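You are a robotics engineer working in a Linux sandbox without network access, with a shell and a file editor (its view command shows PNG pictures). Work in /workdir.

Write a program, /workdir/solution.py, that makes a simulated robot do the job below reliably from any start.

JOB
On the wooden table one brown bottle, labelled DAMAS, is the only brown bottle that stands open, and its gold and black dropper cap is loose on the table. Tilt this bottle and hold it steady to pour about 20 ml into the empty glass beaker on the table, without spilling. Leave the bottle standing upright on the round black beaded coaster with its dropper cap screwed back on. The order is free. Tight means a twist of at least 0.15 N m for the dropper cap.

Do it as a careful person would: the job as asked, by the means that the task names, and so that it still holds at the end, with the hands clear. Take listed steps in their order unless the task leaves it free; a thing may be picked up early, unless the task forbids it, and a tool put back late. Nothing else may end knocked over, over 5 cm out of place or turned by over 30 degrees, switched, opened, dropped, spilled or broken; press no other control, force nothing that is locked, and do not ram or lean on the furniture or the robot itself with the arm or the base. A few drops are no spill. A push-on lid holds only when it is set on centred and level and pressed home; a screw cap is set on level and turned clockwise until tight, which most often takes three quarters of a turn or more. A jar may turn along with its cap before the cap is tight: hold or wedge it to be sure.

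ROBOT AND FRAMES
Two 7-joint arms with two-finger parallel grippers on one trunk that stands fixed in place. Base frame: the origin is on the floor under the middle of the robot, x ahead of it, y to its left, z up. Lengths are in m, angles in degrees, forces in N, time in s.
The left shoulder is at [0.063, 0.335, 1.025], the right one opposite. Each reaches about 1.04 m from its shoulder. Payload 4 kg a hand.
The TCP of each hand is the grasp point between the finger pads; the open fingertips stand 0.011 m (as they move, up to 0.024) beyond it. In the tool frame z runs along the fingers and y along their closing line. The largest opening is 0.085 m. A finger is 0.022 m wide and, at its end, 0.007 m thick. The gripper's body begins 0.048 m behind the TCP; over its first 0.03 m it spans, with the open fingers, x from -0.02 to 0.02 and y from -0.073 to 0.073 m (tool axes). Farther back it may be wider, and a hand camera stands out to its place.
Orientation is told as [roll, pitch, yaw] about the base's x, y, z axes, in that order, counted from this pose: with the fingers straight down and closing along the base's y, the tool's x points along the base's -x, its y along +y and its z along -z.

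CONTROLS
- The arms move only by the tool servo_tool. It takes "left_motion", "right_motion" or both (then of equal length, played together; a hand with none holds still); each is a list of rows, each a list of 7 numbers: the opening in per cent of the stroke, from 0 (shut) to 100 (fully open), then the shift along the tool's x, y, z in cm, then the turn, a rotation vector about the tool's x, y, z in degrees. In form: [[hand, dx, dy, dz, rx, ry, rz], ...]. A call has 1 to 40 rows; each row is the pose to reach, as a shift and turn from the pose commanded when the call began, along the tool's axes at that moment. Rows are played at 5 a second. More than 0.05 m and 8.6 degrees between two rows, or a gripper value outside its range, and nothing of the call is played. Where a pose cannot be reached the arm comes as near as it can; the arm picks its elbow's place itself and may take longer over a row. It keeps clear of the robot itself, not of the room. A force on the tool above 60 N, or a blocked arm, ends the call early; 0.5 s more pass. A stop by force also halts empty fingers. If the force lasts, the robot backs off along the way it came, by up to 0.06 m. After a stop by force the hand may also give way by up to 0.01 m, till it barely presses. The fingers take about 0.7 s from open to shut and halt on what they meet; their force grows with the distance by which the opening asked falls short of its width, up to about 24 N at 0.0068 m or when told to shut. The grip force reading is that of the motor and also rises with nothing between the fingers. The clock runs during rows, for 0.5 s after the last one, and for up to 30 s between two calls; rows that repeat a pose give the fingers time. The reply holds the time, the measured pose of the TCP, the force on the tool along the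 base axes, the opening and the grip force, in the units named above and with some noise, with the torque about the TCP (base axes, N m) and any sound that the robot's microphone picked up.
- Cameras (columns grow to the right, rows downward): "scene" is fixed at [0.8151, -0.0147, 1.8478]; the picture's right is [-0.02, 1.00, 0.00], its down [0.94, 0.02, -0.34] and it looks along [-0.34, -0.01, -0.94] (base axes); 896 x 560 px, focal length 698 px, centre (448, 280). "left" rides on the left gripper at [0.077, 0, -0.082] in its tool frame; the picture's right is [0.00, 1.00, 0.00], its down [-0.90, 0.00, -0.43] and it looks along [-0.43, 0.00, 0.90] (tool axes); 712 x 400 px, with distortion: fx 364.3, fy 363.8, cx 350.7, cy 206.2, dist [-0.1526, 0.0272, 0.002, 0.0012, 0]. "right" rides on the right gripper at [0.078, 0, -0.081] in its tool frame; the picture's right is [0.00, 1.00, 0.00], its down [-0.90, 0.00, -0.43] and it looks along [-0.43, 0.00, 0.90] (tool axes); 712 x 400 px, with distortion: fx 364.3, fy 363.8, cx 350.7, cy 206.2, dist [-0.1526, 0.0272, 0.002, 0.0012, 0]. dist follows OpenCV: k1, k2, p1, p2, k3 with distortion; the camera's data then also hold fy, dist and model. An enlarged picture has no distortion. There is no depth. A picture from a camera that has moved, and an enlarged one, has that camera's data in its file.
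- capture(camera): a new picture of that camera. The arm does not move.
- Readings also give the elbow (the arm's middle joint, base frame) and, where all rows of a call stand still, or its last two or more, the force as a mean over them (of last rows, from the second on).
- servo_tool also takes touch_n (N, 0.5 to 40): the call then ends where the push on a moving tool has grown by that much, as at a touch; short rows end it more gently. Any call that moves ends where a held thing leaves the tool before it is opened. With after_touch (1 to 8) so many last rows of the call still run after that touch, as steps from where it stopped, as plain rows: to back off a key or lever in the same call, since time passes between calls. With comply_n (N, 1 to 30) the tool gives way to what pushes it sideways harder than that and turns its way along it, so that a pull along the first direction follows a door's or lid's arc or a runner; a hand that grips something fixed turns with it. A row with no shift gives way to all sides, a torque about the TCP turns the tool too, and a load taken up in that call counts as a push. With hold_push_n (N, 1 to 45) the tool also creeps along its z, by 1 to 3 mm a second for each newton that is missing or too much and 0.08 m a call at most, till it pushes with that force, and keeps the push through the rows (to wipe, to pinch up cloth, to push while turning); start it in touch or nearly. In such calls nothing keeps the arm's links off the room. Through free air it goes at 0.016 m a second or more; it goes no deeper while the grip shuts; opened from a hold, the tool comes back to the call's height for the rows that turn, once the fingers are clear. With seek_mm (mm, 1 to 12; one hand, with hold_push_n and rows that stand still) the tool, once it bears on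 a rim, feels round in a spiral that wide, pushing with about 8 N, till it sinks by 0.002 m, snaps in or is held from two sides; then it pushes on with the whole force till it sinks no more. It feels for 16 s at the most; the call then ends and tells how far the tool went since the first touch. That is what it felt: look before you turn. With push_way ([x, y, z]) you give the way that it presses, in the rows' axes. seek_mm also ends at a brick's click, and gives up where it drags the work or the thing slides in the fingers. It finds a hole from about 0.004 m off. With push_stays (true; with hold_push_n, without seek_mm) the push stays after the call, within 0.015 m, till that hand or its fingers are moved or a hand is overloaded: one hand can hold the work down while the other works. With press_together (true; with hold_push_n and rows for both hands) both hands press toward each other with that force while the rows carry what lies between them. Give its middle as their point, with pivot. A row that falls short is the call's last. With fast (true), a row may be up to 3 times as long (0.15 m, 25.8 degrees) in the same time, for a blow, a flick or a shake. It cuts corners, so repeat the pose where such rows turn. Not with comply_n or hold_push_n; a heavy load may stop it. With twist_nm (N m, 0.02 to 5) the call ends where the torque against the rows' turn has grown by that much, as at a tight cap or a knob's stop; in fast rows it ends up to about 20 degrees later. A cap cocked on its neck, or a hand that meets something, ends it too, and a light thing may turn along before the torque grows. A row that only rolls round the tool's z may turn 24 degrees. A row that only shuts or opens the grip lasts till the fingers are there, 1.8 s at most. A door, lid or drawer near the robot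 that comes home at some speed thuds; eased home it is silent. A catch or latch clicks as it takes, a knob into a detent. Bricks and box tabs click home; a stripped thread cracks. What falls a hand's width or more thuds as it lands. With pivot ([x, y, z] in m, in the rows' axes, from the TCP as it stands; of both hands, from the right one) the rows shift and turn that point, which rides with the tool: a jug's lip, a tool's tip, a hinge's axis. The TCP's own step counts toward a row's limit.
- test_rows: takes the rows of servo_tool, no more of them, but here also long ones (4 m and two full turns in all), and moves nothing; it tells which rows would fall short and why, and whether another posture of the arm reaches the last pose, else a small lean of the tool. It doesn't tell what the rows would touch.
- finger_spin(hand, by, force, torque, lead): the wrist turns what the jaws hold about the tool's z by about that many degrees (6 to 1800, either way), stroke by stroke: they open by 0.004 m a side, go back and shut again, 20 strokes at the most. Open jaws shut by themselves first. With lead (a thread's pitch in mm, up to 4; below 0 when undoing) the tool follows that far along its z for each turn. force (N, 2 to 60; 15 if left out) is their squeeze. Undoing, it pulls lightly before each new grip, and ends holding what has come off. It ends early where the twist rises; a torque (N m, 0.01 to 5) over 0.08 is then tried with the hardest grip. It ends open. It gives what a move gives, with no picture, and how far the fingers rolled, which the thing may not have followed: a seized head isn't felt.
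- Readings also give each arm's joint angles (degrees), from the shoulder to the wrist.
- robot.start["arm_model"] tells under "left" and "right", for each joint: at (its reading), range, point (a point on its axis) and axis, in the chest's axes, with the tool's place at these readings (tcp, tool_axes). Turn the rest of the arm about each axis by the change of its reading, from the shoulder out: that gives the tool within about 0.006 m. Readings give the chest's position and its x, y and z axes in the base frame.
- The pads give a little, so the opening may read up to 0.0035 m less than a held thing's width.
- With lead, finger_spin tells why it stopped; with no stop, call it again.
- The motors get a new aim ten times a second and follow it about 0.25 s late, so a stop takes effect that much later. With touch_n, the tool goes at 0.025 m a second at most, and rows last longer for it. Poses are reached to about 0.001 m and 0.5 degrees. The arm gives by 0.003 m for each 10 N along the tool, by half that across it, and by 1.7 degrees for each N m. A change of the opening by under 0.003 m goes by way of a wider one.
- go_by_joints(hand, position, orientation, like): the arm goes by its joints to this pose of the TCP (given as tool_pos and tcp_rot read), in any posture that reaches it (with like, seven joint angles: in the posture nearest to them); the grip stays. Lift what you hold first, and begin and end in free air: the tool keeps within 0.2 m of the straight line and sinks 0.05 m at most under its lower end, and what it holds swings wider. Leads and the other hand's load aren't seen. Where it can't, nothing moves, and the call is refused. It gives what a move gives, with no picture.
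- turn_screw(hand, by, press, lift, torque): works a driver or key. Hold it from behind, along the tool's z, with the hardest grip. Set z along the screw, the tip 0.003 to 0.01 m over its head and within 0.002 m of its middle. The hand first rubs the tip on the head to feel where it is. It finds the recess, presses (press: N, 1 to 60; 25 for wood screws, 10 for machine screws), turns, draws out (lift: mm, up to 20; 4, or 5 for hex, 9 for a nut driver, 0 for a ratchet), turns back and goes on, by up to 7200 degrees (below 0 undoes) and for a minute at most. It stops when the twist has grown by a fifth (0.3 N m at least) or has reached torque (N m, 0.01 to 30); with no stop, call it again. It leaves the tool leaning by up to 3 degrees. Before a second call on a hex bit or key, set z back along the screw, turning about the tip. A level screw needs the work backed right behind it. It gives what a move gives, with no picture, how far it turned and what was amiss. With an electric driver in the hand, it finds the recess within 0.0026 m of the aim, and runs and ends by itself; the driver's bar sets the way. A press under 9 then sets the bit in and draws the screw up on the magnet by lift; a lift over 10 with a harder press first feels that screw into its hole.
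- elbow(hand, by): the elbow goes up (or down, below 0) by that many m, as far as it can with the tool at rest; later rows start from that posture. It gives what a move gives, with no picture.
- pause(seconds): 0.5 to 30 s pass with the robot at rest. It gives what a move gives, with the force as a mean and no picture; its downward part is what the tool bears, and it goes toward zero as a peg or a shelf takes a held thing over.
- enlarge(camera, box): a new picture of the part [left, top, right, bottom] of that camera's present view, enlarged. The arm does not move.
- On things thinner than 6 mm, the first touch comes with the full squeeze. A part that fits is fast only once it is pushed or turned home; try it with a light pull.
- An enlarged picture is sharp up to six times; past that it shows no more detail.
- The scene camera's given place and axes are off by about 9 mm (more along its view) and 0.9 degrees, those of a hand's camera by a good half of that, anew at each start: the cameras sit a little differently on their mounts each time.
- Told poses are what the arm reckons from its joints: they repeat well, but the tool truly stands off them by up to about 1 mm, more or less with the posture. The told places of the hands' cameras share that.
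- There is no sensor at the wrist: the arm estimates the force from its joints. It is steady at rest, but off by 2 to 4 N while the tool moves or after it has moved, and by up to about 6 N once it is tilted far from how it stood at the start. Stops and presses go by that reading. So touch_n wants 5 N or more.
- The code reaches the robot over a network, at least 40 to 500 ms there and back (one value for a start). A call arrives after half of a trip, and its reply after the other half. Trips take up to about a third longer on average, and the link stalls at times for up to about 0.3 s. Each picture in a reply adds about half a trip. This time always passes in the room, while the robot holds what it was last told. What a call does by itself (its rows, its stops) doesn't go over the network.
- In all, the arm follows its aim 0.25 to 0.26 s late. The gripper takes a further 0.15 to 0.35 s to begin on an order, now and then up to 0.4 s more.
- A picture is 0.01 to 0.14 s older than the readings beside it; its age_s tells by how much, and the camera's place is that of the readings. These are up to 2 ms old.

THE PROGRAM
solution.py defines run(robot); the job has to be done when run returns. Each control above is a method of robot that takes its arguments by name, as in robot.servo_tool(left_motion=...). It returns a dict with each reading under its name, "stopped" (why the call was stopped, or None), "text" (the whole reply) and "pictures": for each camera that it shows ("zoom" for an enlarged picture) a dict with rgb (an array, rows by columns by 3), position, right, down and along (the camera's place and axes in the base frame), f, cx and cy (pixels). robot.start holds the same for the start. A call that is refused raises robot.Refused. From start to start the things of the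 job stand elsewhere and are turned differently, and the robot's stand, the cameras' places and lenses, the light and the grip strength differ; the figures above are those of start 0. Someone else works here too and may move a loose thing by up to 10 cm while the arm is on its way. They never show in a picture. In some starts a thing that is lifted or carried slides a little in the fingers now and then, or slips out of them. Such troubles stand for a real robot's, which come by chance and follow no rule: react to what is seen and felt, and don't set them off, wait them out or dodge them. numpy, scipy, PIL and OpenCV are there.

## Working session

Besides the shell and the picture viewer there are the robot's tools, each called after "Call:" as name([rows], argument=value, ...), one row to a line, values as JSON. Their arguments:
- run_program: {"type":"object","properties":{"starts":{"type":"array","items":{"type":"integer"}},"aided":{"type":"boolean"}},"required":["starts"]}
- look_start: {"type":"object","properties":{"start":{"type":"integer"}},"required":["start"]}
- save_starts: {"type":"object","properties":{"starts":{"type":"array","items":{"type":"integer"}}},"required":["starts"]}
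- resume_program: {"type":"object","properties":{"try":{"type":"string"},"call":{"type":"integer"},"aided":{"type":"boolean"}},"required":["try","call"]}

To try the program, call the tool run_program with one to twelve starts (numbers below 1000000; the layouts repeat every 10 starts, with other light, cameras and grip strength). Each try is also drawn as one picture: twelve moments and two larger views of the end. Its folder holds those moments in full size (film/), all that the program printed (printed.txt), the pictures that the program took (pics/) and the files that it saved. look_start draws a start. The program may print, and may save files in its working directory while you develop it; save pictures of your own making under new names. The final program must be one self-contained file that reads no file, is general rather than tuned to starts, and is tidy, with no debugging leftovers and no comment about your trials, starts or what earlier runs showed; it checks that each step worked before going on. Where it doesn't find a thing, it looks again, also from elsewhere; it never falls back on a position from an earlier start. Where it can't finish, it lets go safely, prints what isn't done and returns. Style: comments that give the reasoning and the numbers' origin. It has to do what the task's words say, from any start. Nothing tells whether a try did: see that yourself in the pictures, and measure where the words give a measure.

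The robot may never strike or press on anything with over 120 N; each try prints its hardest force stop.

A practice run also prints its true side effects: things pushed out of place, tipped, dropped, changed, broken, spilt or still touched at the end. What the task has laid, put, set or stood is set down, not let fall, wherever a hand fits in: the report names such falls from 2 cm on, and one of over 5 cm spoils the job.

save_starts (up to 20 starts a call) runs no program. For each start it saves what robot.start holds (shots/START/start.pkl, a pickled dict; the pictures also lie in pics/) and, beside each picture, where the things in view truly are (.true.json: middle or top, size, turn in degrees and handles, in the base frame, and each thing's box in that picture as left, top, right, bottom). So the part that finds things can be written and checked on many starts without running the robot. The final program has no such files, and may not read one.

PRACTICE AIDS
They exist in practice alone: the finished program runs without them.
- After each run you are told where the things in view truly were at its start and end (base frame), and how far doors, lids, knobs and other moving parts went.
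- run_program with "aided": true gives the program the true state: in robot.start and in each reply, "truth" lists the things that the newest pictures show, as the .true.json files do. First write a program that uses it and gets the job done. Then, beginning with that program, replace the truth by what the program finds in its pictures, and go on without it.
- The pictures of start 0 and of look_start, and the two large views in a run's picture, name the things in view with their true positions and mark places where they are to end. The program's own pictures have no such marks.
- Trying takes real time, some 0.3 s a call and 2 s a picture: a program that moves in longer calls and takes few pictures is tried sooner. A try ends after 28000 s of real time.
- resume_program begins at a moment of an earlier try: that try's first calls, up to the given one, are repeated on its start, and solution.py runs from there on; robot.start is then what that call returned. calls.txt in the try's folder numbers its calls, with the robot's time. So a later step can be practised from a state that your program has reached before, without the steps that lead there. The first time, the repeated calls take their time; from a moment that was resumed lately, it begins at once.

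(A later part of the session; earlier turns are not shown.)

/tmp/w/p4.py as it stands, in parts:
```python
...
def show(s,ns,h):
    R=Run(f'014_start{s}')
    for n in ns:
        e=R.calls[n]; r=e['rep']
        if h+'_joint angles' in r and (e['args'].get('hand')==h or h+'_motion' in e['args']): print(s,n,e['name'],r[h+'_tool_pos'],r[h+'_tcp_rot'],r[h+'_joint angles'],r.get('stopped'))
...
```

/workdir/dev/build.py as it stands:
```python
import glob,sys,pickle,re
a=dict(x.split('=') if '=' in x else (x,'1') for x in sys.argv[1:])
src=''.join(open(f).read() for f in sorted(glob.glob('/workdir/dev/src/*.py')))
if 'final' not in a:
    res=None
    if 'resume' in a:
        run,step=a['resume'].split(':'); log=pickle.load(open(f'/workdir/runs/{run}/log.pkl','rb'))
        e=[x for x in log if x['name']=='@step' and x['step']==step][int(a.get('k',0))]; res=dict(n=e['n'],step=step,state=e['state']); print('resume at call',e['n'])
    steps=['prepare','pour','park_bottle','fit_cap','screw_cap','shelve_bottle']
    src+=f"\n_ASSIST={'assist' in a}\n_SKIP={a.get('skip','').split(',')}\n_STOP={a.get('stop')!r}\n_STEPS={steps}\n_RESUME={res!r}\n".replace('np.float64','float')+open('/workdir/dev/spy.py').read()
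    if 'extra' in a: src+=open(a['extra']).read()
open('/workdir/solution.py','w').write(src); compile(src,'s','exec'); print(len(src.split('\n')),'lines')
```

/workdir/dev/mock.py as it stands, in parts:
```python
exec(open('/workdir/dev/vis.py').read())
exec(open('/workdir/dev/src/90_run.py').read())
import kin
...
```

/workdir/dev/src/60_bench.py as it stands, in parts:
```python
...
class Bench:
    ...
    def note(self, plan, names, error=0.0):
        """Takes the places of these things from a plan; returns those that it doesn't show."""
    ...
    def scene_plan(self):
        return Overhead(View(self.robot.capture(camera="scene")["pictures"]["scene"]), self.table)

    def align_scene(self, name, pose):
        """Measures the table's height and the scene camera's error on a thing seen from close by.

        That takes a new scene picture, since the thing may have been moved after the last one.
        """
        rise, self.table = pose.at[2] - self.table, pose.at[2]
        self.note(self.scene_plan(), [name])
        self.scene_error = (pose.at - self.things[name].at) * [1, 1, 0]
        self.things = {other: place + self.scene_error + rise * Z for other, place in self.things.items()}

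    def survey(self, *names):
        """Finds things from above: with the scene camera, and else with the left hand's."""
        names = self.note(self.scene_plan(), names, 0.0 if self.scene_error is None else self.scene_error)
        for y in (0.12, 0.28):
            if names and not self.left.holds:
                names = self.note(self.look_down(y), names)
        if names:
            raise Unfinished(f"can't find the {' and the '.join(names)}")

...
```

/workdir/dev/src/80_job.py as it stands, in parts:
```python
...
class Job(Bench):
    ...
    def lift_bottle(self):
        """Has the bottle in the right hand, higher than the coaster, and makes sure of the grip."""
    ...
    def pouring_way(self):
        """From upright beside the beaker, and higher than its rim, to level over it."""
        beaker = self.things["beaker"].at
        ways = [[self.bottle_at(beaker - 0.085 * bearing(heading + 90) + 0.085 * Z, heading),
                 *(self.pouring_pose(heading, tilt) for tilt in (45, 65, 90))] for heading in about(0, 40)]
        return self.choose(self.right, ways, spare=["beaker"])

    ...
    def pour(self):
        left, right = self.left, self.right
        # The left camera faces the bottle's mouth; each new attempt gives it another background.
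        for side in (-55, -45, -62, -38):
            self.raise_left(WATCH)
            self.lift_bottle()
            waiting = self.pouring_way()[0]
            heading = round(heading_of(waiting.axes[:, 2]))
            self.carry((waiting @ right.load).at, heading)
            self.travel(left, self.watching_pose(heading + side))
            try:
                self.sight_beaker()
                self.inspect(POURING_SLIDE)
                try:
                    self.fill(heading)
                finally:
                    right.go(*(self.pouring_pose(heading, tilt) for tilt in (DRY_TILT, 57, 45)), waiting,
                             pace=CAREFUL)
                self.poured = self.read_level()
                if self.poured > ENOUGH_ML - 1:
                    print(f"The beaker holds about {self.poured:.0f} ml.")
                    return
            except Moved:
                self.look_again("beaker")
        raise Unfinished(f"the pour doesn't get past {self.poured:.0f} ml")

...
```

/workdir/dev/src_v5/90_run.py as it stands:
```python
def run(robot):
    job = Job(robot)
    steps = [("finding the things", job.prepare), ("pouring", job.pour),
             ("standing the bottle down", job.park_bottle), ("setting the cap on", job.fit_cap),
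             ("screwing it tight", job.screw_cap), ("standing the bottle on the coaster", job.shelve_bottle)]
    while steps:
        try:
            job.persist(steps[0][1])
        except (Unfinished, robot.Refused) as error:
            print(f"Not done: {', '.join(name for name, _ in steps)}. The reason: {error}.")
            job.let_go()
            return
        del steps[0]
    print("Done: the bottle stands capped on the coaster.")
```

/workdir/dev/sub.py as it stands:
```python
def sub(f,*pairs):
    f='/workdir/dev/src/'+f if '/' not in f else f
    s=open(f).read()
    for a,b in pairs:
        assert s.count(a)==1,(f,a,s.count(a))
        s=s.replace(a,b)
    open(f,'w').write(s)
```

```bash
cd /workdir/dev; PYTHONPATH=. python3 - <<'EOF'
from sub import sub
sub('60_bench.py',('''    def survey(self, *names):
        """Finds things from above: with the scene camera, and else with the left hand's."""
        names = self.note(self.scene_plan(), names, 0.0 if self.scene_error is None else self.scene_error)
''','''    def glance(self, *names):
        """Takes the places of these things from the scene camera; returns those that it doesn't show."""
        return self.note(self.scene_plan(), names, 0.0 if self.scene_error is None else self.scene_error)

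    def survey(self, *names):
        """Finds things from above: with the scene camera, and else with the left hand's."""
        names = self.glance(*names)
'''),("        self.note(self.scene_plan(), [name])\n","        self.glance(name)\n"))
sub('80_job.py',('''            self.lift_bottle()
            waiting = self.pouring_way()[0]
''','''            self.lift_bottle()
            self.glance("beaker")
            waiting = self.pouring_way()[0]
'''))
sub('90_run.py',('''        except (Unfinished, robot.Refused) as error:
''','''        except Exception as error:      # whatever went wrong, nothing may be left hanging in a hand
'''))
EOF
tail -n +60 mock.py; sed -n 1,60p kin.py
```

```text
            return np.array([[x,y,0.94] for x in np.arange(e+margin,0.75,0.01) for y in np.arange(0.1,0.37,0.01)])
    def see(s,*a,**k):
        m.pics+=1; s.things.update({n:m.T[n] for n in m.T if n in s.things or s.scene_error is None}); s.scene_error=np.zeros(3); return True
    Bench.survey=see; Bench.sight=see; Bench.note=lambda s,*a:[]; Bench.check_load=lambda s,*a,**k:True
    Hand.calibrate=lambda s,p:True; Hand.view=lambda s:None
    class G:
        def __init__(s,*a):pass
        def millilitres(s): return max(0,5.5*(angle_between(m.T['bottle'].axes[:,2],Z)-85))
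    globals()['Gauge']=G; globals()['Overhead']=lambda *a:Plan()
    job=m.job=Job(m); times=[]
    import io,contextlib
    for st in STEPS:
        m.phase=st
        with contextlib.redirect_stdout(sys.stdout if verbose else io.StringIO()): getattr(job,st)()
        times.append(round(m.t))
    print(i,times,m.n,'gap',m.gap,'L',m.qmax['left'].round(),'R',m.qmax['right'].round())
    print('   ',{k:float(v) for k,v in m.cl.items() if v<0.02})
    for n in m.notes[:4]: print('   ',n)
STEPS=['prepare','pour','park_bottle','fit_cap','screw_cap','shelve_bottle']
if __name__=='__main__':
    if len(sys.argv)>1: main(int(sys.argv[1]),True)
    else:
        for i in range(10): main(i)
import numpy as np
from scipy.spatial.transform import Rotation as Rot
DOWN=np.diag([-1.,1.,-1.])
def rot_from_rpy(rpy): return Rot.from_euler('xyz',rpy,degrees=True).as_matrix()@DOWN
def rpy_from_rot(R):
    import warnings
    with warnings.catch_warnings():
        warnings.simplefilter('ignore')
        return Rot.from_matrix(R@DOWN).as_euler('xyz',degrees=True)
def turn(axis,deg):
    a=np.asarray(axis,float); a=a/np.linalg.norm(a); t=np.radians(deg)
    K=np.array([[0,-a[2],a[1]],[a[2],0,-a[0]],[-a[1],a[0],0]])
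    return np.eye(3)+np.sin(t)*K+(1-np.cos(t))*K@K
class Arm:
    def __init__(s,start,hand):
        m=start['arm_model'][hand]; C=np.array(start['chest axes']).T; c=np.array(start['chest position'])
        s.axis=np.array(m['axis'])@C.T; s.axis/=np.linalg.norm(s.axis,axis=1)[:,None]
        s.point=np.array(m['point'])@C.T+c; s.q0=np.array(m['at']); s.range=np.array(m['range'])
        s.p0=C@np.array(m['tcp'])+c; s.R0=Rot.from_matrix(C@np.array(m['tool_axes']).T).as_matrix()
    def fk(s,q):
        R=np.eye(3); t=np.zeros(3); ax=[]; pt=[]
        for i in range(7):
            ax.append(R@s.axis[i]); pt.append(R@s.point[i]+t)
            Ri=turn(s.axis[i],q[i]-s.q0[i]); t=t+R@(s.point[i]-Ri@s.point[i]); R=R@Ri
        return R@s.p0+t,R@s.R0,np.array(ax),np.array(pt)
    def ik(s,p,R,q,n=60,margin=4):
        q=np.array(q,float); lo=s.range[:,0]+margin; hi=s.range[:,1]-margin
        for k in range(n):
            pp,RR,ax,pt=s.fk(q)
            e=np.r_[p-pp,0.3*Rot.from_matrix(R@RR.T).as_rotvec()]
            if np.linalg.norm(e)<3e-4: return q,True
            J=np.vstack([np.cross(ax,pp-pt).T,0.3*ax.T])
            free=np.ones(7)
            for _ in range(2):
                Jf=J*free
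                d=np.degrees(Jf.T@np.linalg.solve(Jf@Jf.T+2e-4*np.eye(6),e))
                hit=((q<=lo)&(d<0))|((q>=hi)&(d>0))
                if not hit.any(): break
                free[hit]=0
            d*=min(1,15/np.abs(d).max())
            q=np.clip(q+d,lo,hi)
        return q,False
def level(yaw,pitch=0):
    "tool pointing along heading yaw, pitched down, camera on top"
    z=np.array([np.cos(np.radians(pitch)),0,-np.sin(np.radians(pitch))]); y=np.array([0,-1.,0]); x=np.cross(y,z)
    return turn([0,0,1],yaw)@np.column_stack([x,y,z])
```

```bash
cd /workdir && ls dev dev/src runs | head -100 && wc -l dev/src/* && python3 dev/build.py final && wc -l solution.py && awk 'length>112{print FILENAME": "FNR": "length}' solution.py
```

```text
dev:
base.py
build.py
e1.py
e2.py
e3.py
e4.py
e5.py
e6.py
kin.py
mock.py
model.py
mont.py
shapefit.py
spy.py
src
src_v1
src_v2
src_v3
src_v4
src_v5
sub.py
util.py
vis.py

dev/src:
00_head.py
10_geom.py
20_shapes.py
30_view.py
40_overhead.py
50_hand.py
60_bench.py
70_gauge.py
80_job.py
90_run.py

runs:
002_start0
003_start0
004_start0
005_start0
006_start0
007_start0
008_start0
009_start0
010_start0
011_start1
011_start5
012_start10
012_start11
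012_start12
012_start13
012_start14
012_start15
013_start10
013_start14
013_start15
013_start16
013_start17
013_start18
013_start19
013_start23
014_start20
014_start21
014_start22
014_start24
014_start25
014_start26
014_start27
014_start28
014_start29
014_start31
014_start32
014_start33
015_start24
015_start28
015_start34
015_start35
015_start36
015_start37
015_start38
015_start39
015_start40
015_start41
015_start42
015_start43
016_start44
016_start45
016_start46
016_start47
016_start48
016_start49
016_start50
016_start51
016_start52
016_start53
016_start54
016_start55
017_start60
    7 dev/src/00_head.py
   76 dev/src/10_geom.py
   61 dev/src/20_shapes.py
  162 dev/src/30_view.py
  100 dev/src/40_overhead.py
  196 dev/src/50_hand.py
  186 dev/src/60_bench.py
  150 dev/src/70_gauge.py
  501 dev/src/80_job.py
   14 dev/src/90_run.py
 1453 total
1454 lines
1453 solution.py
solution.py: 1118: 116
```

```bash
cd /workdir && sed -n 1,520p solution.py
```

```text
"""Pours 20 ml from the open dropper bottle into the beaker, caps it and stands it on the coaster.

The scene camera gives rough places. The hands' cameras then match the outlines of the things from
close by, read the level in the beaker and watch for things that slide in the fingers or get moved.
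Lengths are in m and angles in degrees unless a comment says otherwise.
"""

import cv2
import numpy as np
from scipy.spatial.transform import Rotation

X, Y, Z = np.eye(3)


# ---------------------------------------------------------------- geometry

def turn(axis, degrees):
    """Matrix of a turn about a unit axis."""
    return Rotation.from_rotvec(np.radians(degrees) * np.asarray(axis, float)).as_matrix()


def bearing(heading):
    """Level unit vector, heading degrees to the left of straight ahead."""
    return turn(Z, heading) @ X


def heading_of(vector):
    return np.degrees(np.arctan2(vector[1], vector[0]))


def attitude(heading, pitch, roll=0.0):
    """Tool axes with the fingers along heading and pitch degrees below level.

    Roll 0 has the hand's camera on top and roll +-180 underneath.
    """
    level = np.column_stack([Z, -Y, X])
    return turn(Z, heading) @ turn(Y, pitch) @ level @ turn(Z, roll)


def angle_between(a, b):
    return np.degrees(np.arccos(np.clip(a @ b / np.linalg.norm(a) / np.linalg.norm(b), -1, 1)))


def apart(a, b):
    """Distance as seen from above."""
    return float(np.hypot(a[0] - b[0], a[1] - b[1]))


class Pose:
    """A place and three axes (the columns of a matrix); a @ b chains two of them."""

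    def __init__(self, at=(0, 0, 0), axes=None):
        self.at = np.array(at, float)
        self.axes = np.eye(3) if axes is None else axes

    def __matmul__(self, other):
        return Pose(self.carry(other.at), self.axes @ other.axes)

    def __add__(self, shift):
        return Pose(self.at + shift, self.axes)

    def carry(self, points):
        return np.asarray(points, float) @ self.axes.T + self.at

    def inverse(self):
        return Pose(-self.at @ self.axes, self.axes.T)

    def backed(self, distance):
        """Drawn back along its own z."""
        return self + -distance * self.axes[:, 2]

    def turned(self, rotation, pivot):
        return Pose(pivot + rotation @ (self.at - pivot), rotation @ self.axes)

    def toward(self, other, part):
        swing = Rotation.from_matrix(other.axes @ self.axes.T).as_rotvec()
        return Pose(self.at + part * (other.at - self.at),
                    Rotation.from_rotvec(part * swing).as_matrix() @ self.axes)

    def degrees_to(self, other):
        return np.degrees(Rotation.from_matrix(other.axes @ self.axes.T).magnitude())


# ---------------------------------------------------------------- shapes

# A shape is a list of convex parts, each a cloud of points and a tint. The tint weighs the
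# colour change from inside the part to outside it; with all zeros any change counts.
DARK = np.ones(3) / 3
ANY = np.zeros(3)
MILKY = -Z


def lathe(*profile):
    """Points on a body that is round about z, from (height, radius) pairs in mm."""
    angle = np.radians(np.arange(0, 360, 7.5))
    ring = np.column_stack([np.cos(angle), np.sin(angle), 0 * angle])
    return np.vstack([radius * ring + height * Z for height, radius in profile]) / 1000


def pad_shape():
    """Both open fingers in the tool frame: the dark rubber and the pale edge of its backing."""
    angle = np.radians(np.arange(0, 91, 15))
    corner = np.column_stack([6 + 5 * np.cos(angle), 6 + 5 * np.sin(angle)])
    rim = np.vstack([[11, -26.3], corner])
    shape = []
    for side in (1, -1):
        for edge, faces, tint in ((np.vstack([rim, rim * [-1, 1]]), (42.55, 44.0), DARK),
                                  (rim[:5], (44.0, 49.05), ANY)):
            shape.append((np.array([[x, side * y, z] for x, z in edge for y in faces]) / 1000, tint))
    return shape


PADS = pad_shape()

# Sizes of the four things, measured in close-ups (m).
BOTTLE_RADIUS, BOTTLE_HEIGHT, NECK_RADIUS, SHOULDER_HEIGHT = 0.024, 0.127, 0.0093, 0.103
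BEAKER_RADIUS, BEAKER_HEIGHT = 0.027, 0.073
COASTER_RADIUS, COASTER_HEIGHT, COASTER_FLOOR = 0.0625, 0.021, 0.007
COLLAR_RADIUS, TUBE_RADIUS, TUBE_LENGTH = 0.0145, 0.0033, 0.101

# Standing things have their origin in the middle of the foot. The cap has it in the middle of
# the gold collar, with z toward the bulb.
NECK = (lathe((108.5, 9.25), (127, 9.25)), DARK)
SHOULDER = (lathe((99.7, 23.8), (102.7, 23.1), (104.7, 21), (106.7, 16), (108.5, 9.25)), DARK)
LABEL = (lathe((6.3, 23.8), (99.7, 23.8)), ANY)
BULB = (lathe((12.5, 5.4), (23.3, 5.8), (25.4, 5.3), (27.2, 4.1), (28.4, 2.2), (28.8, 0.1)), DARK)
FLANGE = (lathe((9, 8.25), (12, 8.25)), DARK)
COLLAR = (lathe((-10.1, 14.55), (9.1, 14.55), (10.1, 13.5)), ANY)
TUBE = (lathe((-16, 3.3), (-87.5, 3.3), (-100.6, 1.1)), MILKY)

# Heights of the collar's middle over the bottle's foot: resting on the thread, and screwed home.
SEATED, TIGHT = 0.1245, 0.1203
SHAPES = {
    "bottle": [NECK, SHOULDER, LABEL],
    "cap": [BULB, FLANGE, COLLAR, TUBE],
    "capped bottle": [SHOULDER, LABEL, *((cloud + TIGHT * Z, tint) for cloud, tint in (BULB, FLANGE, COLLAR))],
    "coaster": [(lathe((0, 53), (3, 58), (10, 60.5), (17, 58), (20, 53)), DARK)],
}
# As an obstacle each thing is an upright post (radius, height), the lying cap a row of them.
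POSTS = {"bottle": (BOTTLE_RADIUS, BOTTLE_HEIGHT), "capped bottle": (BOTTLE_RADIUS, TIGHT + 0.03),
         "beaker": (BEAKER_RADIUS, BEAKER_HEIGHT), "coaster": (COASTER_RADIUS, COASTER_HEIGHT),
         "cap": (COLLAR_RADIUS, 2 * COLLAR_RADIUS)}


# ---------------------------------------------------------------- pictures

class View:
    """A picture with its camera, whose pose is the told one unless a better one is given."""

    def __init__(self, picture, camera=None):
        self.rgb = picture["rgb"].astype(np.float32)
        self.size = np.array(self.rgb.shape[1::-1])
        axes = np.column_stack([picture[name] for name in ("right", "down", "along")])
        self.camera = camera or Pose(picture["position"], axes)
        self.focal = np.array([picture["f"], picture.get("fy") or picture["f"]])
        self.centre = np.array([picture["cx"], picture["cy"]])
        self.dist = picture.get("dist")

    def rays(self, points):
        """Points as directions (x / z, y / z) in the camera's axes."""
        local = (np.asarray(points) - self.camera.at) @ self.camera.axes
        return local[..., :2] / np.maximum(local[..., 2:], 0.01)

    def pixels(self, points):
        ray = self.rays(points)
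        if self.dist is not None:
            k1, k2, p1, p2, k3 = self.dist
            # The lens formula folds back far outside the picture, hence the clip.
            x, y = np.moveaxis(np.clip(ray, -1.6, 1.6), -1, 0)
            rr = x * x + y * y
            gain = 1 + rr * (k1 + rr * (k2 + rr * k3))
            ray = np.stack([x * gain + 2 * p1 * x * y + p2 * (rr + 2 * x * x),
                            y * gain + 2 * p2 * x * y + p1 * (rr + 2 * y * y)], -1)
        return self.centre + self.focal * ray

    def scale(self, point):
        """Pixels per metre at a point."""
        return self.focal[0] / max((point - self.camera.at) @ self.camera.axes[:, 2], 0.01)

    def shows(self, pixels, margin=3):
        return np.all((pixels > margin) & (pixels < self.size - margin), axis=-1)

    def sample(self, pixels, blur=0.0):
        """Colours at a two-dimensional array of pixel places."""
        image = cv2.GaussianBlur(self.rgb, (0, 0), blur) if blur else self.rgb
        return cv2.remap(image, (pixels - 0.5).astype(np.float32), None, cv2.INTER_LINEAR,
                         borderMode=cv2.BORDER_REPLICATE)


class Outline:
    """Points along the edge of each convex part of a shape, as one view sees it at a pose."""

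    def __init__(self, view, shape, pose, spacing=3.0):
        points, normals, tints, parts = [], [], [], []
        for number, (cloud, tint) in enumerate(shape):
            hull = cv2.convexHull(view.rays(pose.carry(cloud)).astype(np.float32),
                                  returnPoints=False)[:, 0]
            loop = cloud[np.append(hull, hull[0])]
            way = np.linalg.norm(np.diff(view.rays(pose.carry(loop)), axis=0), axis=1)
            way = np.append(0, np.cumsum(way)) * view.focal[0]
            stops = np.linspace(0, way[-1], int(np.clip(way[-1] / spacing, 24, 120)) * 4 + 1)
            dense = np.column_stack([np.interp(stops, way, column) for column in loop.T])
            seen = view.pixels(pose.carry(dense))
            along = seen[3::4] - seen[1::4]
            along /= np.linalg.norm(along, axis=1, keepdims=True) + 1e-9
            points.append(dense[2::4])
            normals.append(np.column_stack([along[:, 1], -along[:, 0]]))
            tints.append(np.tile(tint, (len(along), 1)))
            parts.append(np.full(len(along), number))
        self.points, self.normals = np.vstack(points), np.vstack(normals)
        self.tints, self.parts = np.vstack(tints), np.concatenate(parts)

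    def steps(self, outside, inside):
        """Contrast across the edge, relative to the brightness there, in each part's own sense."""
        change = (outside - inside) / ((outside + inside).mean(-1, keepdims=True) + 30)
        signed = (change * self.tints[:, None]).sum(-1)
        either = np.abs(change).mean(-1)
        return np.where(self.tints.any(axis=1)[:, None], signed, either)


def grid(reach, pitch, *axes):
    """All shifts up to reach along these axes, pitch apart."""
    ticks = np.arange(-round(reach / pitch), round(reach / pitch) + 1) * pitch
    return np.stack(np.meshgrid(*[ticks] * len(axes)), -1).reshape(-1, len(axes)) @ np.array(axes)


def middle_in_view(view, shape, pose):
    """The point to turn a shape about, so that a turn doesn't also shift what is seen of it."""
    points = pose.carry(Outline(view, shape, pose, spacing=12.0).points)
    return np.average(points, axis=0, weights=view.shows(view.pixels(points)) + 1e-6)


def search(view, shape, pose, shifts, gap):
    """The shift of pose at which the outline has the most contrast; gap (pixels) is the leeway."""
    edge = Outline(view, shape, pose, spacing=6.0)
    pixels = view.pixels(pose.carry(edge.points)[:, None] + shifts)
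    across = gap * edge.normals[:, None]
    steps = edge.steps(view.sample(pixels + across, gap / 2), view.sample(pixels - across, gap / 2))
    # The tanh keeps a few harsh edges from outvoting a whole faint outline.
    score = (np.tanh(steps / 0.2) * view.shows(pixels)).mean(axis=0)
    return pose + shifts[score.argmax()], score.max()


def refine(view, shape, pose, shifts=(), turns=(), reaches=(6, 4, 2.5, 2), faint=0.08):
    """Draws the outline onto the nearest edges by shifting and turning the pose along given axes.

    Returns the pose and, for each part, the share of its outline in view that lies on an edge.
    A step of less than faint hardly counts as an edge.
    """
    pivot = middle_in_view(view, shape, pose)

    def moved(amounts):
        spin = np.array(amounts[len(shifts):]) @ np.reshape(turns, (-1, 3))
        return (pose.turned(Rotation.from_rotvec(spin).as_matrix(), pivot)
                + np.array(amounts[:len(shifts)]) @ np.reshape(shifts, (-1, 3)))

    for reach in reaches:
        edge = Outline(view, shape, pose)
        pixels = view.pixels(pose.carry(edge.points))
        ticks = np.arange(-reach - 1.5, reach + 1.6, 0.5)
        line = view.sample(pixels[:, None] + ticks[:, None] * edge.normals[:, None], 0.7)
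        change = line[:, 4:] - line[:, :-4]
        level = line.mean(axis=1, keepdims=True)
        steps = edge.steps(level + change / 2, level - change / 2)
        row, peak = np.arange(len(steps)), steps[:, 1:-1].argmax(axis=1) + 1
        before, top, after = steps[row, peak - 1], steps[row, peak], steps[row, peak + 1]
        summit = (top >= before) & (top >= after) & view.shows(pixels)
        offset = ticks[2:-2][peak] + summit * 0.25 * (after - before) / np.maximum(
            2 * top - before - after, 1e-6)
        weight = summit * np.clip(top / faint, 0, 1) ** 2
        slopes = np.column_stack([
            ((view.pixels(moved(nudge).carry(edge.points)) - pixels) * edge.normals).sum(1) / 1e-4
            for nudge in 1e-4 * np.eye(len(shifts) + len(turns))])
        # One pixel's worth of damping per 10 mm or 0.1 rad holds what the picture can't tell.
        damping = np.diag([1e4] * len(shifts) + [1e2] * len(turns))
        miss = offset
        for width in reach * np.array([2, 1, 0.5, 0.35, 0.25, 0.25]):
            trust = weight / (1 + (miss / width) ** 2) ** 2
            amounts = np.linalg.solve(slopes.T * trust @ slopes + damping, slopes.T * trust @ offset)
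            miss = offset - slopes @ amounts
        pose = moved(amounts)
    # The shapes are true to about 0.4 mm, which in a close view is more than a pixel.
    hits = weight * (np.abs(miss) < max(1, 0.0004 * view.scale(pose.at)))
    shown = view.shows(pixels)
    return pose, np.bincount(edge.parts, hits) / np.maximum(np.bincount(edge.parts, shown), 12)


def fit(view, shape, guess, reach, shifts, hinge=Z, swing=0, loose=False):
    """Looks for a shape up to reach from guess along two axes and swing degrees about a hinge.

    The search goes from coarse to fine and ends with refine; loose frees the third shift there.
    """
    pivot = middle_in_view(view, shape, guess)
    scale, notch = view.scale(pivot), 4
    while True:
        pitch = max(reach / 12, 2 / scale)
        angles = np.arange(-(swing // notch), swing // notch + 1) * notch
        guess, _ = max((search(view, shape, guess.turned(turn(hinge, angle), pivot),
                               grid(reach, pitch, *shifts), max(2, 0.8 * pitch * scale))
                        for angle in angles), key=lambda found: found[1])
        if pitch * scale < 4:
            return refine(view, shape, guess, (X, Y, Z) if loose else shifts, [hinge] if swing else [])
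        pivot = middle_in_view(view, shape, guess)
        reach, swing, notch = 2 * pitch, min(swing, notch), notch / 2


class Overhead:
    """The scene picture redrawn as a plan of all that the arms can reach, 1 mm to a pixel."""

    CORNER = np.array([0.40, -0.60])
    SIZE = (600, 1200)

    def __init__(self, view, table):
        self.view, self.table = view, table
        plan, seen = self.plan(0.0)
        # The wood is warmer in colour than the floor under any light; the chairs are warmer still.
        warmth = cv2.GaussianBlur(plan[..., 0] - plan[..., 2], (0, 0), 3)
        lit = seen & (plan.mean(-1) > np.median(plan.mean(-1)[seen]) - 0.5)
        floor, wood = np.percentile(warmth[lit], [10, 75])
        for _ in range(5):
            warm = warmth > (floor + wood) / 2
            floor, wood = np.median(warmth[lit & ~warm]), np.median(warmth[lit & warm])
        bare = (lit & (np.abs(warmth - wood) < 0.55 * (wood - floor))).astype(np.uint8)
        bare = cv2.morphologyEx(bare, cv2.MORPH_OPEN, np.ones((9, 9), np.uint8))
        _, patches, stats, _ = cv2.connectedComponentsWithStats(bare)
        self.bare = (patches == 1 + stats[1:, cv2.CC_STAT_AREA].argmax()).astype(np.uint8)
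        self.top = cv2.fillConvexPoly(np.zeros_like(bare), cv2.convexHull(cv2.findNonZero(self.bare)), 1)
        self.wood = np.median(plan[self.bare > 0], axis=0)

    def place(self, row, column, height=0.0):
        return np.stack(np.broadcast_arrays(self.CORNER[0] + row / 1000, self.CORNER[1] + column / 1000,
                                            self.table + height), -1)

    def plan(self, height):
        """Log colours on the level plane this far above the table, and where it is in view."""
        pixels = self.view.pixels(self.place(*np.indices(self.SIZE), height))
        return np.log(self.view.sample(pixels) + 8), self.view.shows(pixels)

    @staticmethod
    def ring(inner, outer):
        reach = int(outer) + 1
        radius = np.hypot(*np.mgrid[-reach:reach + 1, -reach:reach + 1])
        return ((radius >= inner) & (radius <= outer)).astype(np.uint8)

    def around(self, image, inner, outer):
        """Mean over a ring (radii in mm) about each pixel."""
        ring = self.ring(inner, outer)
        return cv2.filter2D(image, -1, ring / ring.sum())

    def find(self, name, hands, last=None):
        """The pose of a thing on the table and how well it matches (about 1 at best).

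        hands are points on the robot: its black grippers must not pass for a dark thing. Nor may
        something far from its last pose: it is moved by 0.1 m at most, and rolls little further.
        """
        height = {"bottle": SHOULDER_HEIGHT, "capped bottle": SHOULDER_HEIGHT, "beaker": BEAKER_HEIGHT,
                  "coaster": COASTER_FLOOR, "cap": COLLAR_RADIUS}[name]
        plan, seen = self.plan(height)
        tone = (plan - self.wood).astype(np.float32)
        grey = tone.mean(-1)
        dark = np.clip(-grey / 0.4 - 0.75, 0, 1)
        # The collar is gold with pale streaks.
        gold = np.clip((tone[..., 1] - tone[..., 2]) / 0.12 - 0.5, 0, 1)
        gold = cv2.morphologyEx(gold, cv2.MORPH_CLOSE, np.ones((11, 11), np.uint8))
        if name == "coaster":
            score = self.around(dark, 0, 55) - self.around(dark, 67, 77)
        elif name in ("bottle", "capped bottle"):
            glass = dark if name == "bottle" else np.maximum(dark, gold)
            score = self.around(glass, 0, 21) - self.around(glass, 28, 36)
        elif name == "cap":
            # The bulb is a dark blob 20 mm from the collar's middle.
            bulb = self.around(dark, 0, 7) - self.around(dark, 11, 17)
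            score = np.minimum(self.around(gold, 0, 15) - self.around(gold, 20, 28),
                               cv2.dilate(bulb, self.ring(17, 23)))
        else:
            # From above the glass shows only by its rim, a dark line 2 mm wide.
            line = cv2.morphologyEx(cv2.GaussianBlur(grey, (0, 0), 0.7), cv2.MORPH_BLACKHAT,
                                    np.ones((7, 7), np.uint8))
            line = np.clip(line / 0.25, 0, 1)
            score = (self.around(line, 24.5, 26.5) - self.around(line, 29, 33) / 2
                     - self.around(line, 18, 22) / 2 - self.around(dark, 0, 20))
        eye, free = self.view.camera.at, self.top.copy()
        rays = hands[hands[:, 2] < eye[2] - 0.02] - eye
        cast = eye + rays * (self.table + height - eye[2]) / rays[:, 2:]
        for row, column in np.round((cast[:, :2] - self.CORNER) * 1000).astype(int):
            free[max(row, 0):max(row + 1, 0), max(column, 0):max(column + 1, 0)] = 0
        allowed = seen & (cv2.erode(free, self.ring(0, 12)) > 0)
        if last is not None:
            allowed &= np.linalg.norm(self.place(*np.indices(self.SIZE)) - last.at, axis=-1) < 0.25
        row, column = np.unravel_index(np.where(allowed, score, -1).argmax(), self.SIZE)
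        pose, match = Pose(self.place(row, column)), score[row, column]
        if name == "cap":
            heading = max(range(0, 360, 3), key=lambda heading: cv2.getRectSubPix(
                bulb, (1, 1), tuple(([row, column] + 20 * bearing(heading)[:2])[::-1]))[0, 0])
            pose = Pose(pose.at + COLLAR_RADIUS * Z, turn(Z, heading) @ turn(Y, 90))
            # Collar and bulb are too close together for a good heading; the long tube gives that.
            pose, _ = fit(self.view, SHAPES["cap"], pose, 0.012, (X, Y), Z, 44)
        return pose, float(match) if allowed[row, column] else 0.0

    def open_places(self, margin):
        """Places on the table, 10 mm apart, with nothing but bare wood within margin."""
        room = cv2.distanceTransform(np.pad(self.bare, 1), cv2.DIST_L2, 5)[1:-1, 1:-1]
        rows, columns = np.nonzero(room[::10, ::10] > 1000 * margin)
        return self.place(10 * rows, 10 * columns)


# ---------------------------------------------------------------- hands

class Unfinished(Exception):
    """A step of the job can't be completed."""


class Slipped(Exception):
    """What a hand holds has slid too far in its fingers, or has left them."""

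    def __init__(self, hand):
        super().__init__(f"the {hand.holds} has slipped in the {hand.name} hand")
        self.hand = hand


def box(x, y, z):
    """Points about 12 mm apart on the faces of a box, from its limits in mm."""
    ticks = [np.linspace(low, high, int(high - low) // 12 + 2) for low, high in (x, y, z)]
    points = np.stack(np.meshgrid(*ticks), -1).reshape(-1, 3)
    return points[np.isin(points[:, 0], x) | np.isin(points[:, 1], y) | np.isin(points[:, 2], z)] / 1000


# The hand's motor block, camera and wrist in its tool frame.
BODY = np.vstack([box((-55, 55), (-20, 20), (-115, -75)), box((55, 95), (-45, 45), (-110, -78)),
                  box((-42, 75), (-45, 45), (-310, -115))])
WRIST = 0.31                # from the TCP back to the wrist's joints
STRETCH = (0.243, 0.735)    # least and greatest distance from shoulder to wrist, by the arm's model
STROKE = 0.085
TOUCH = 8                   # N; the force estimate is off by up to 6 while the arm moves
UPENDED = np.diag([-1.0, 1.0, -1.0])    # the tool's axes at a roll, pitch and yaw of 0
# Metres and degrees to a row; servo_tool takes up to 0.05 and 8.6.
BRISK, CAREFUL, SLOW = (0.04, 7.0), (0.025, 5.0), (0.012, 3.0)


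def route(start, stops, pace):
    """One pose to a row from start through the stops, easing in and out."""
    poses = [start, *stops]
    marks = np.cumsum([0] + [max(np.linalg.norm(b.at - a.at) / pace[0], a.degrees_to(b) / pace[1], 1e-6)
                             for a, b in zip(poses, poses[1:])])
    count = int(np.ceil(marks[-1])) + 2
    speed = np.minimum(np.minimum(np.arange(count) + 1, count - np.arange(count)), 3)
    path = []
    for mark in marks[-1] * np.cumsum(speed) / speed.sum():
        leg = min(np.searchsorted(marks, mark), len(stops)) - 1
        path.append(poses[leg].toward(poses[leg + 1], (mark - marks[leg]) / (marks[leg + 1] - marks[leg])))
    return path


class Hand:
    """One arm with its gripper and camera. Both hands share the dict of latest readings."""

    def __init__(self, robot, name, readings):
        self.robot, self.name, self.readings = robot, name, readings
        self.side = 1 if name == "left" else -1     # the arms are mirror images
        self.shoulder = np.array([0.063, 0.335 * self.side, 1.025])
        self.opening = 100.0
        self.mount = None                    # the camera's pose in the tool frame
        self.holds, self.load = None, None   # the held thing's name and its pose in the tool frame
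        self.first_load, self.grip_width = None, 0.0    # how that was when the fingers shut

    def call(self, control, **arguments):
        reply = getattr(self.robot, control)(**arguments)
        self.readings.update(reply)
        return reply

    def reading(self, what):
        return self.readings[f"{self.name}_{what}"]

    @property
    def pose(self):
        axes = Rotation.from_euler("xyz", self.reading("tcp_rot"), degrees=True).as_matrix()
        return Pose(self.reading("tool_pos"), axes @ UPENDED)

    def slack(self, pose):
        """How far the wrist is from the nearer end of its reach at this pose."""
        stretch = np.linalg.norm(pose.backed(WRIST).at - self.shoulder)
        return min(stretch - STRETCH[0], STRETCH[1] - stretch)

    def bulk(self, emptied=False):
        """Points on the hand and on what it holds, or on the wide open hand, in the tool frame."""
        half = 500 * (STROKE if emptied else self.reading("width"))
        side = np.vstack([box((-11, 11), (half, half + 16), (-30, 24)),
                          box((-20, 20), (0, 56 + 0.4 * half), (-90, -30))])
        load = [self.load.carry(cloud[::4]) for cloud, _ in SHAPES.get(self.holds, []) if not emptied]
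        return np.vstack([BODY, side, side * [1, -1, 1], *load])

    def play(self, rows, **options):
        """Plays rows of (shift in cm, turn in degrees); returns why they were stopped, if so."""
        rows = [[self.opening, *map(float, row)] for row in rows]
        stopped = self.call("servo_tool", **{f"{self.name}_motion": rows}, **options)["stopped"]
        if stopped and self.holds:
            # If the stop was for a lost load, the fingers need a moment to shut on nothing.
            self.call("pause", seconds=0.5)
        self.feel()
        return stopped

    def feel(self):
        """Raises Slipped when the fingers have shut further on their load, once for each 5 mm."""
        if self.holds and self.reading("width") < self.grip_width - 0.005:
            self.grip_width = self.reading("width")
            raise Slipped(self)

    def follow(self, path, **options):
        # 22 rows at the briskest pace turn less than 180 degrees, where rotation vectors wrap.
        for first in range(0, len(path), 22):
            back = self.pose.inverse()
            steps = [back @ pose for pose in path[first:first + 22]]
            stopped = self.play([[*100 * step.at, *Rotation.from_matrix(step.axes).as_rotvec(degrees=True)]
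                                 for step in steps], **options)
            if stopped:
                return stopped
        return None

    def go(self, *stops, pace=BRISK, rest=1):
        """Moves through the stops, and rests there for some rows so that the arm has settled."""
```

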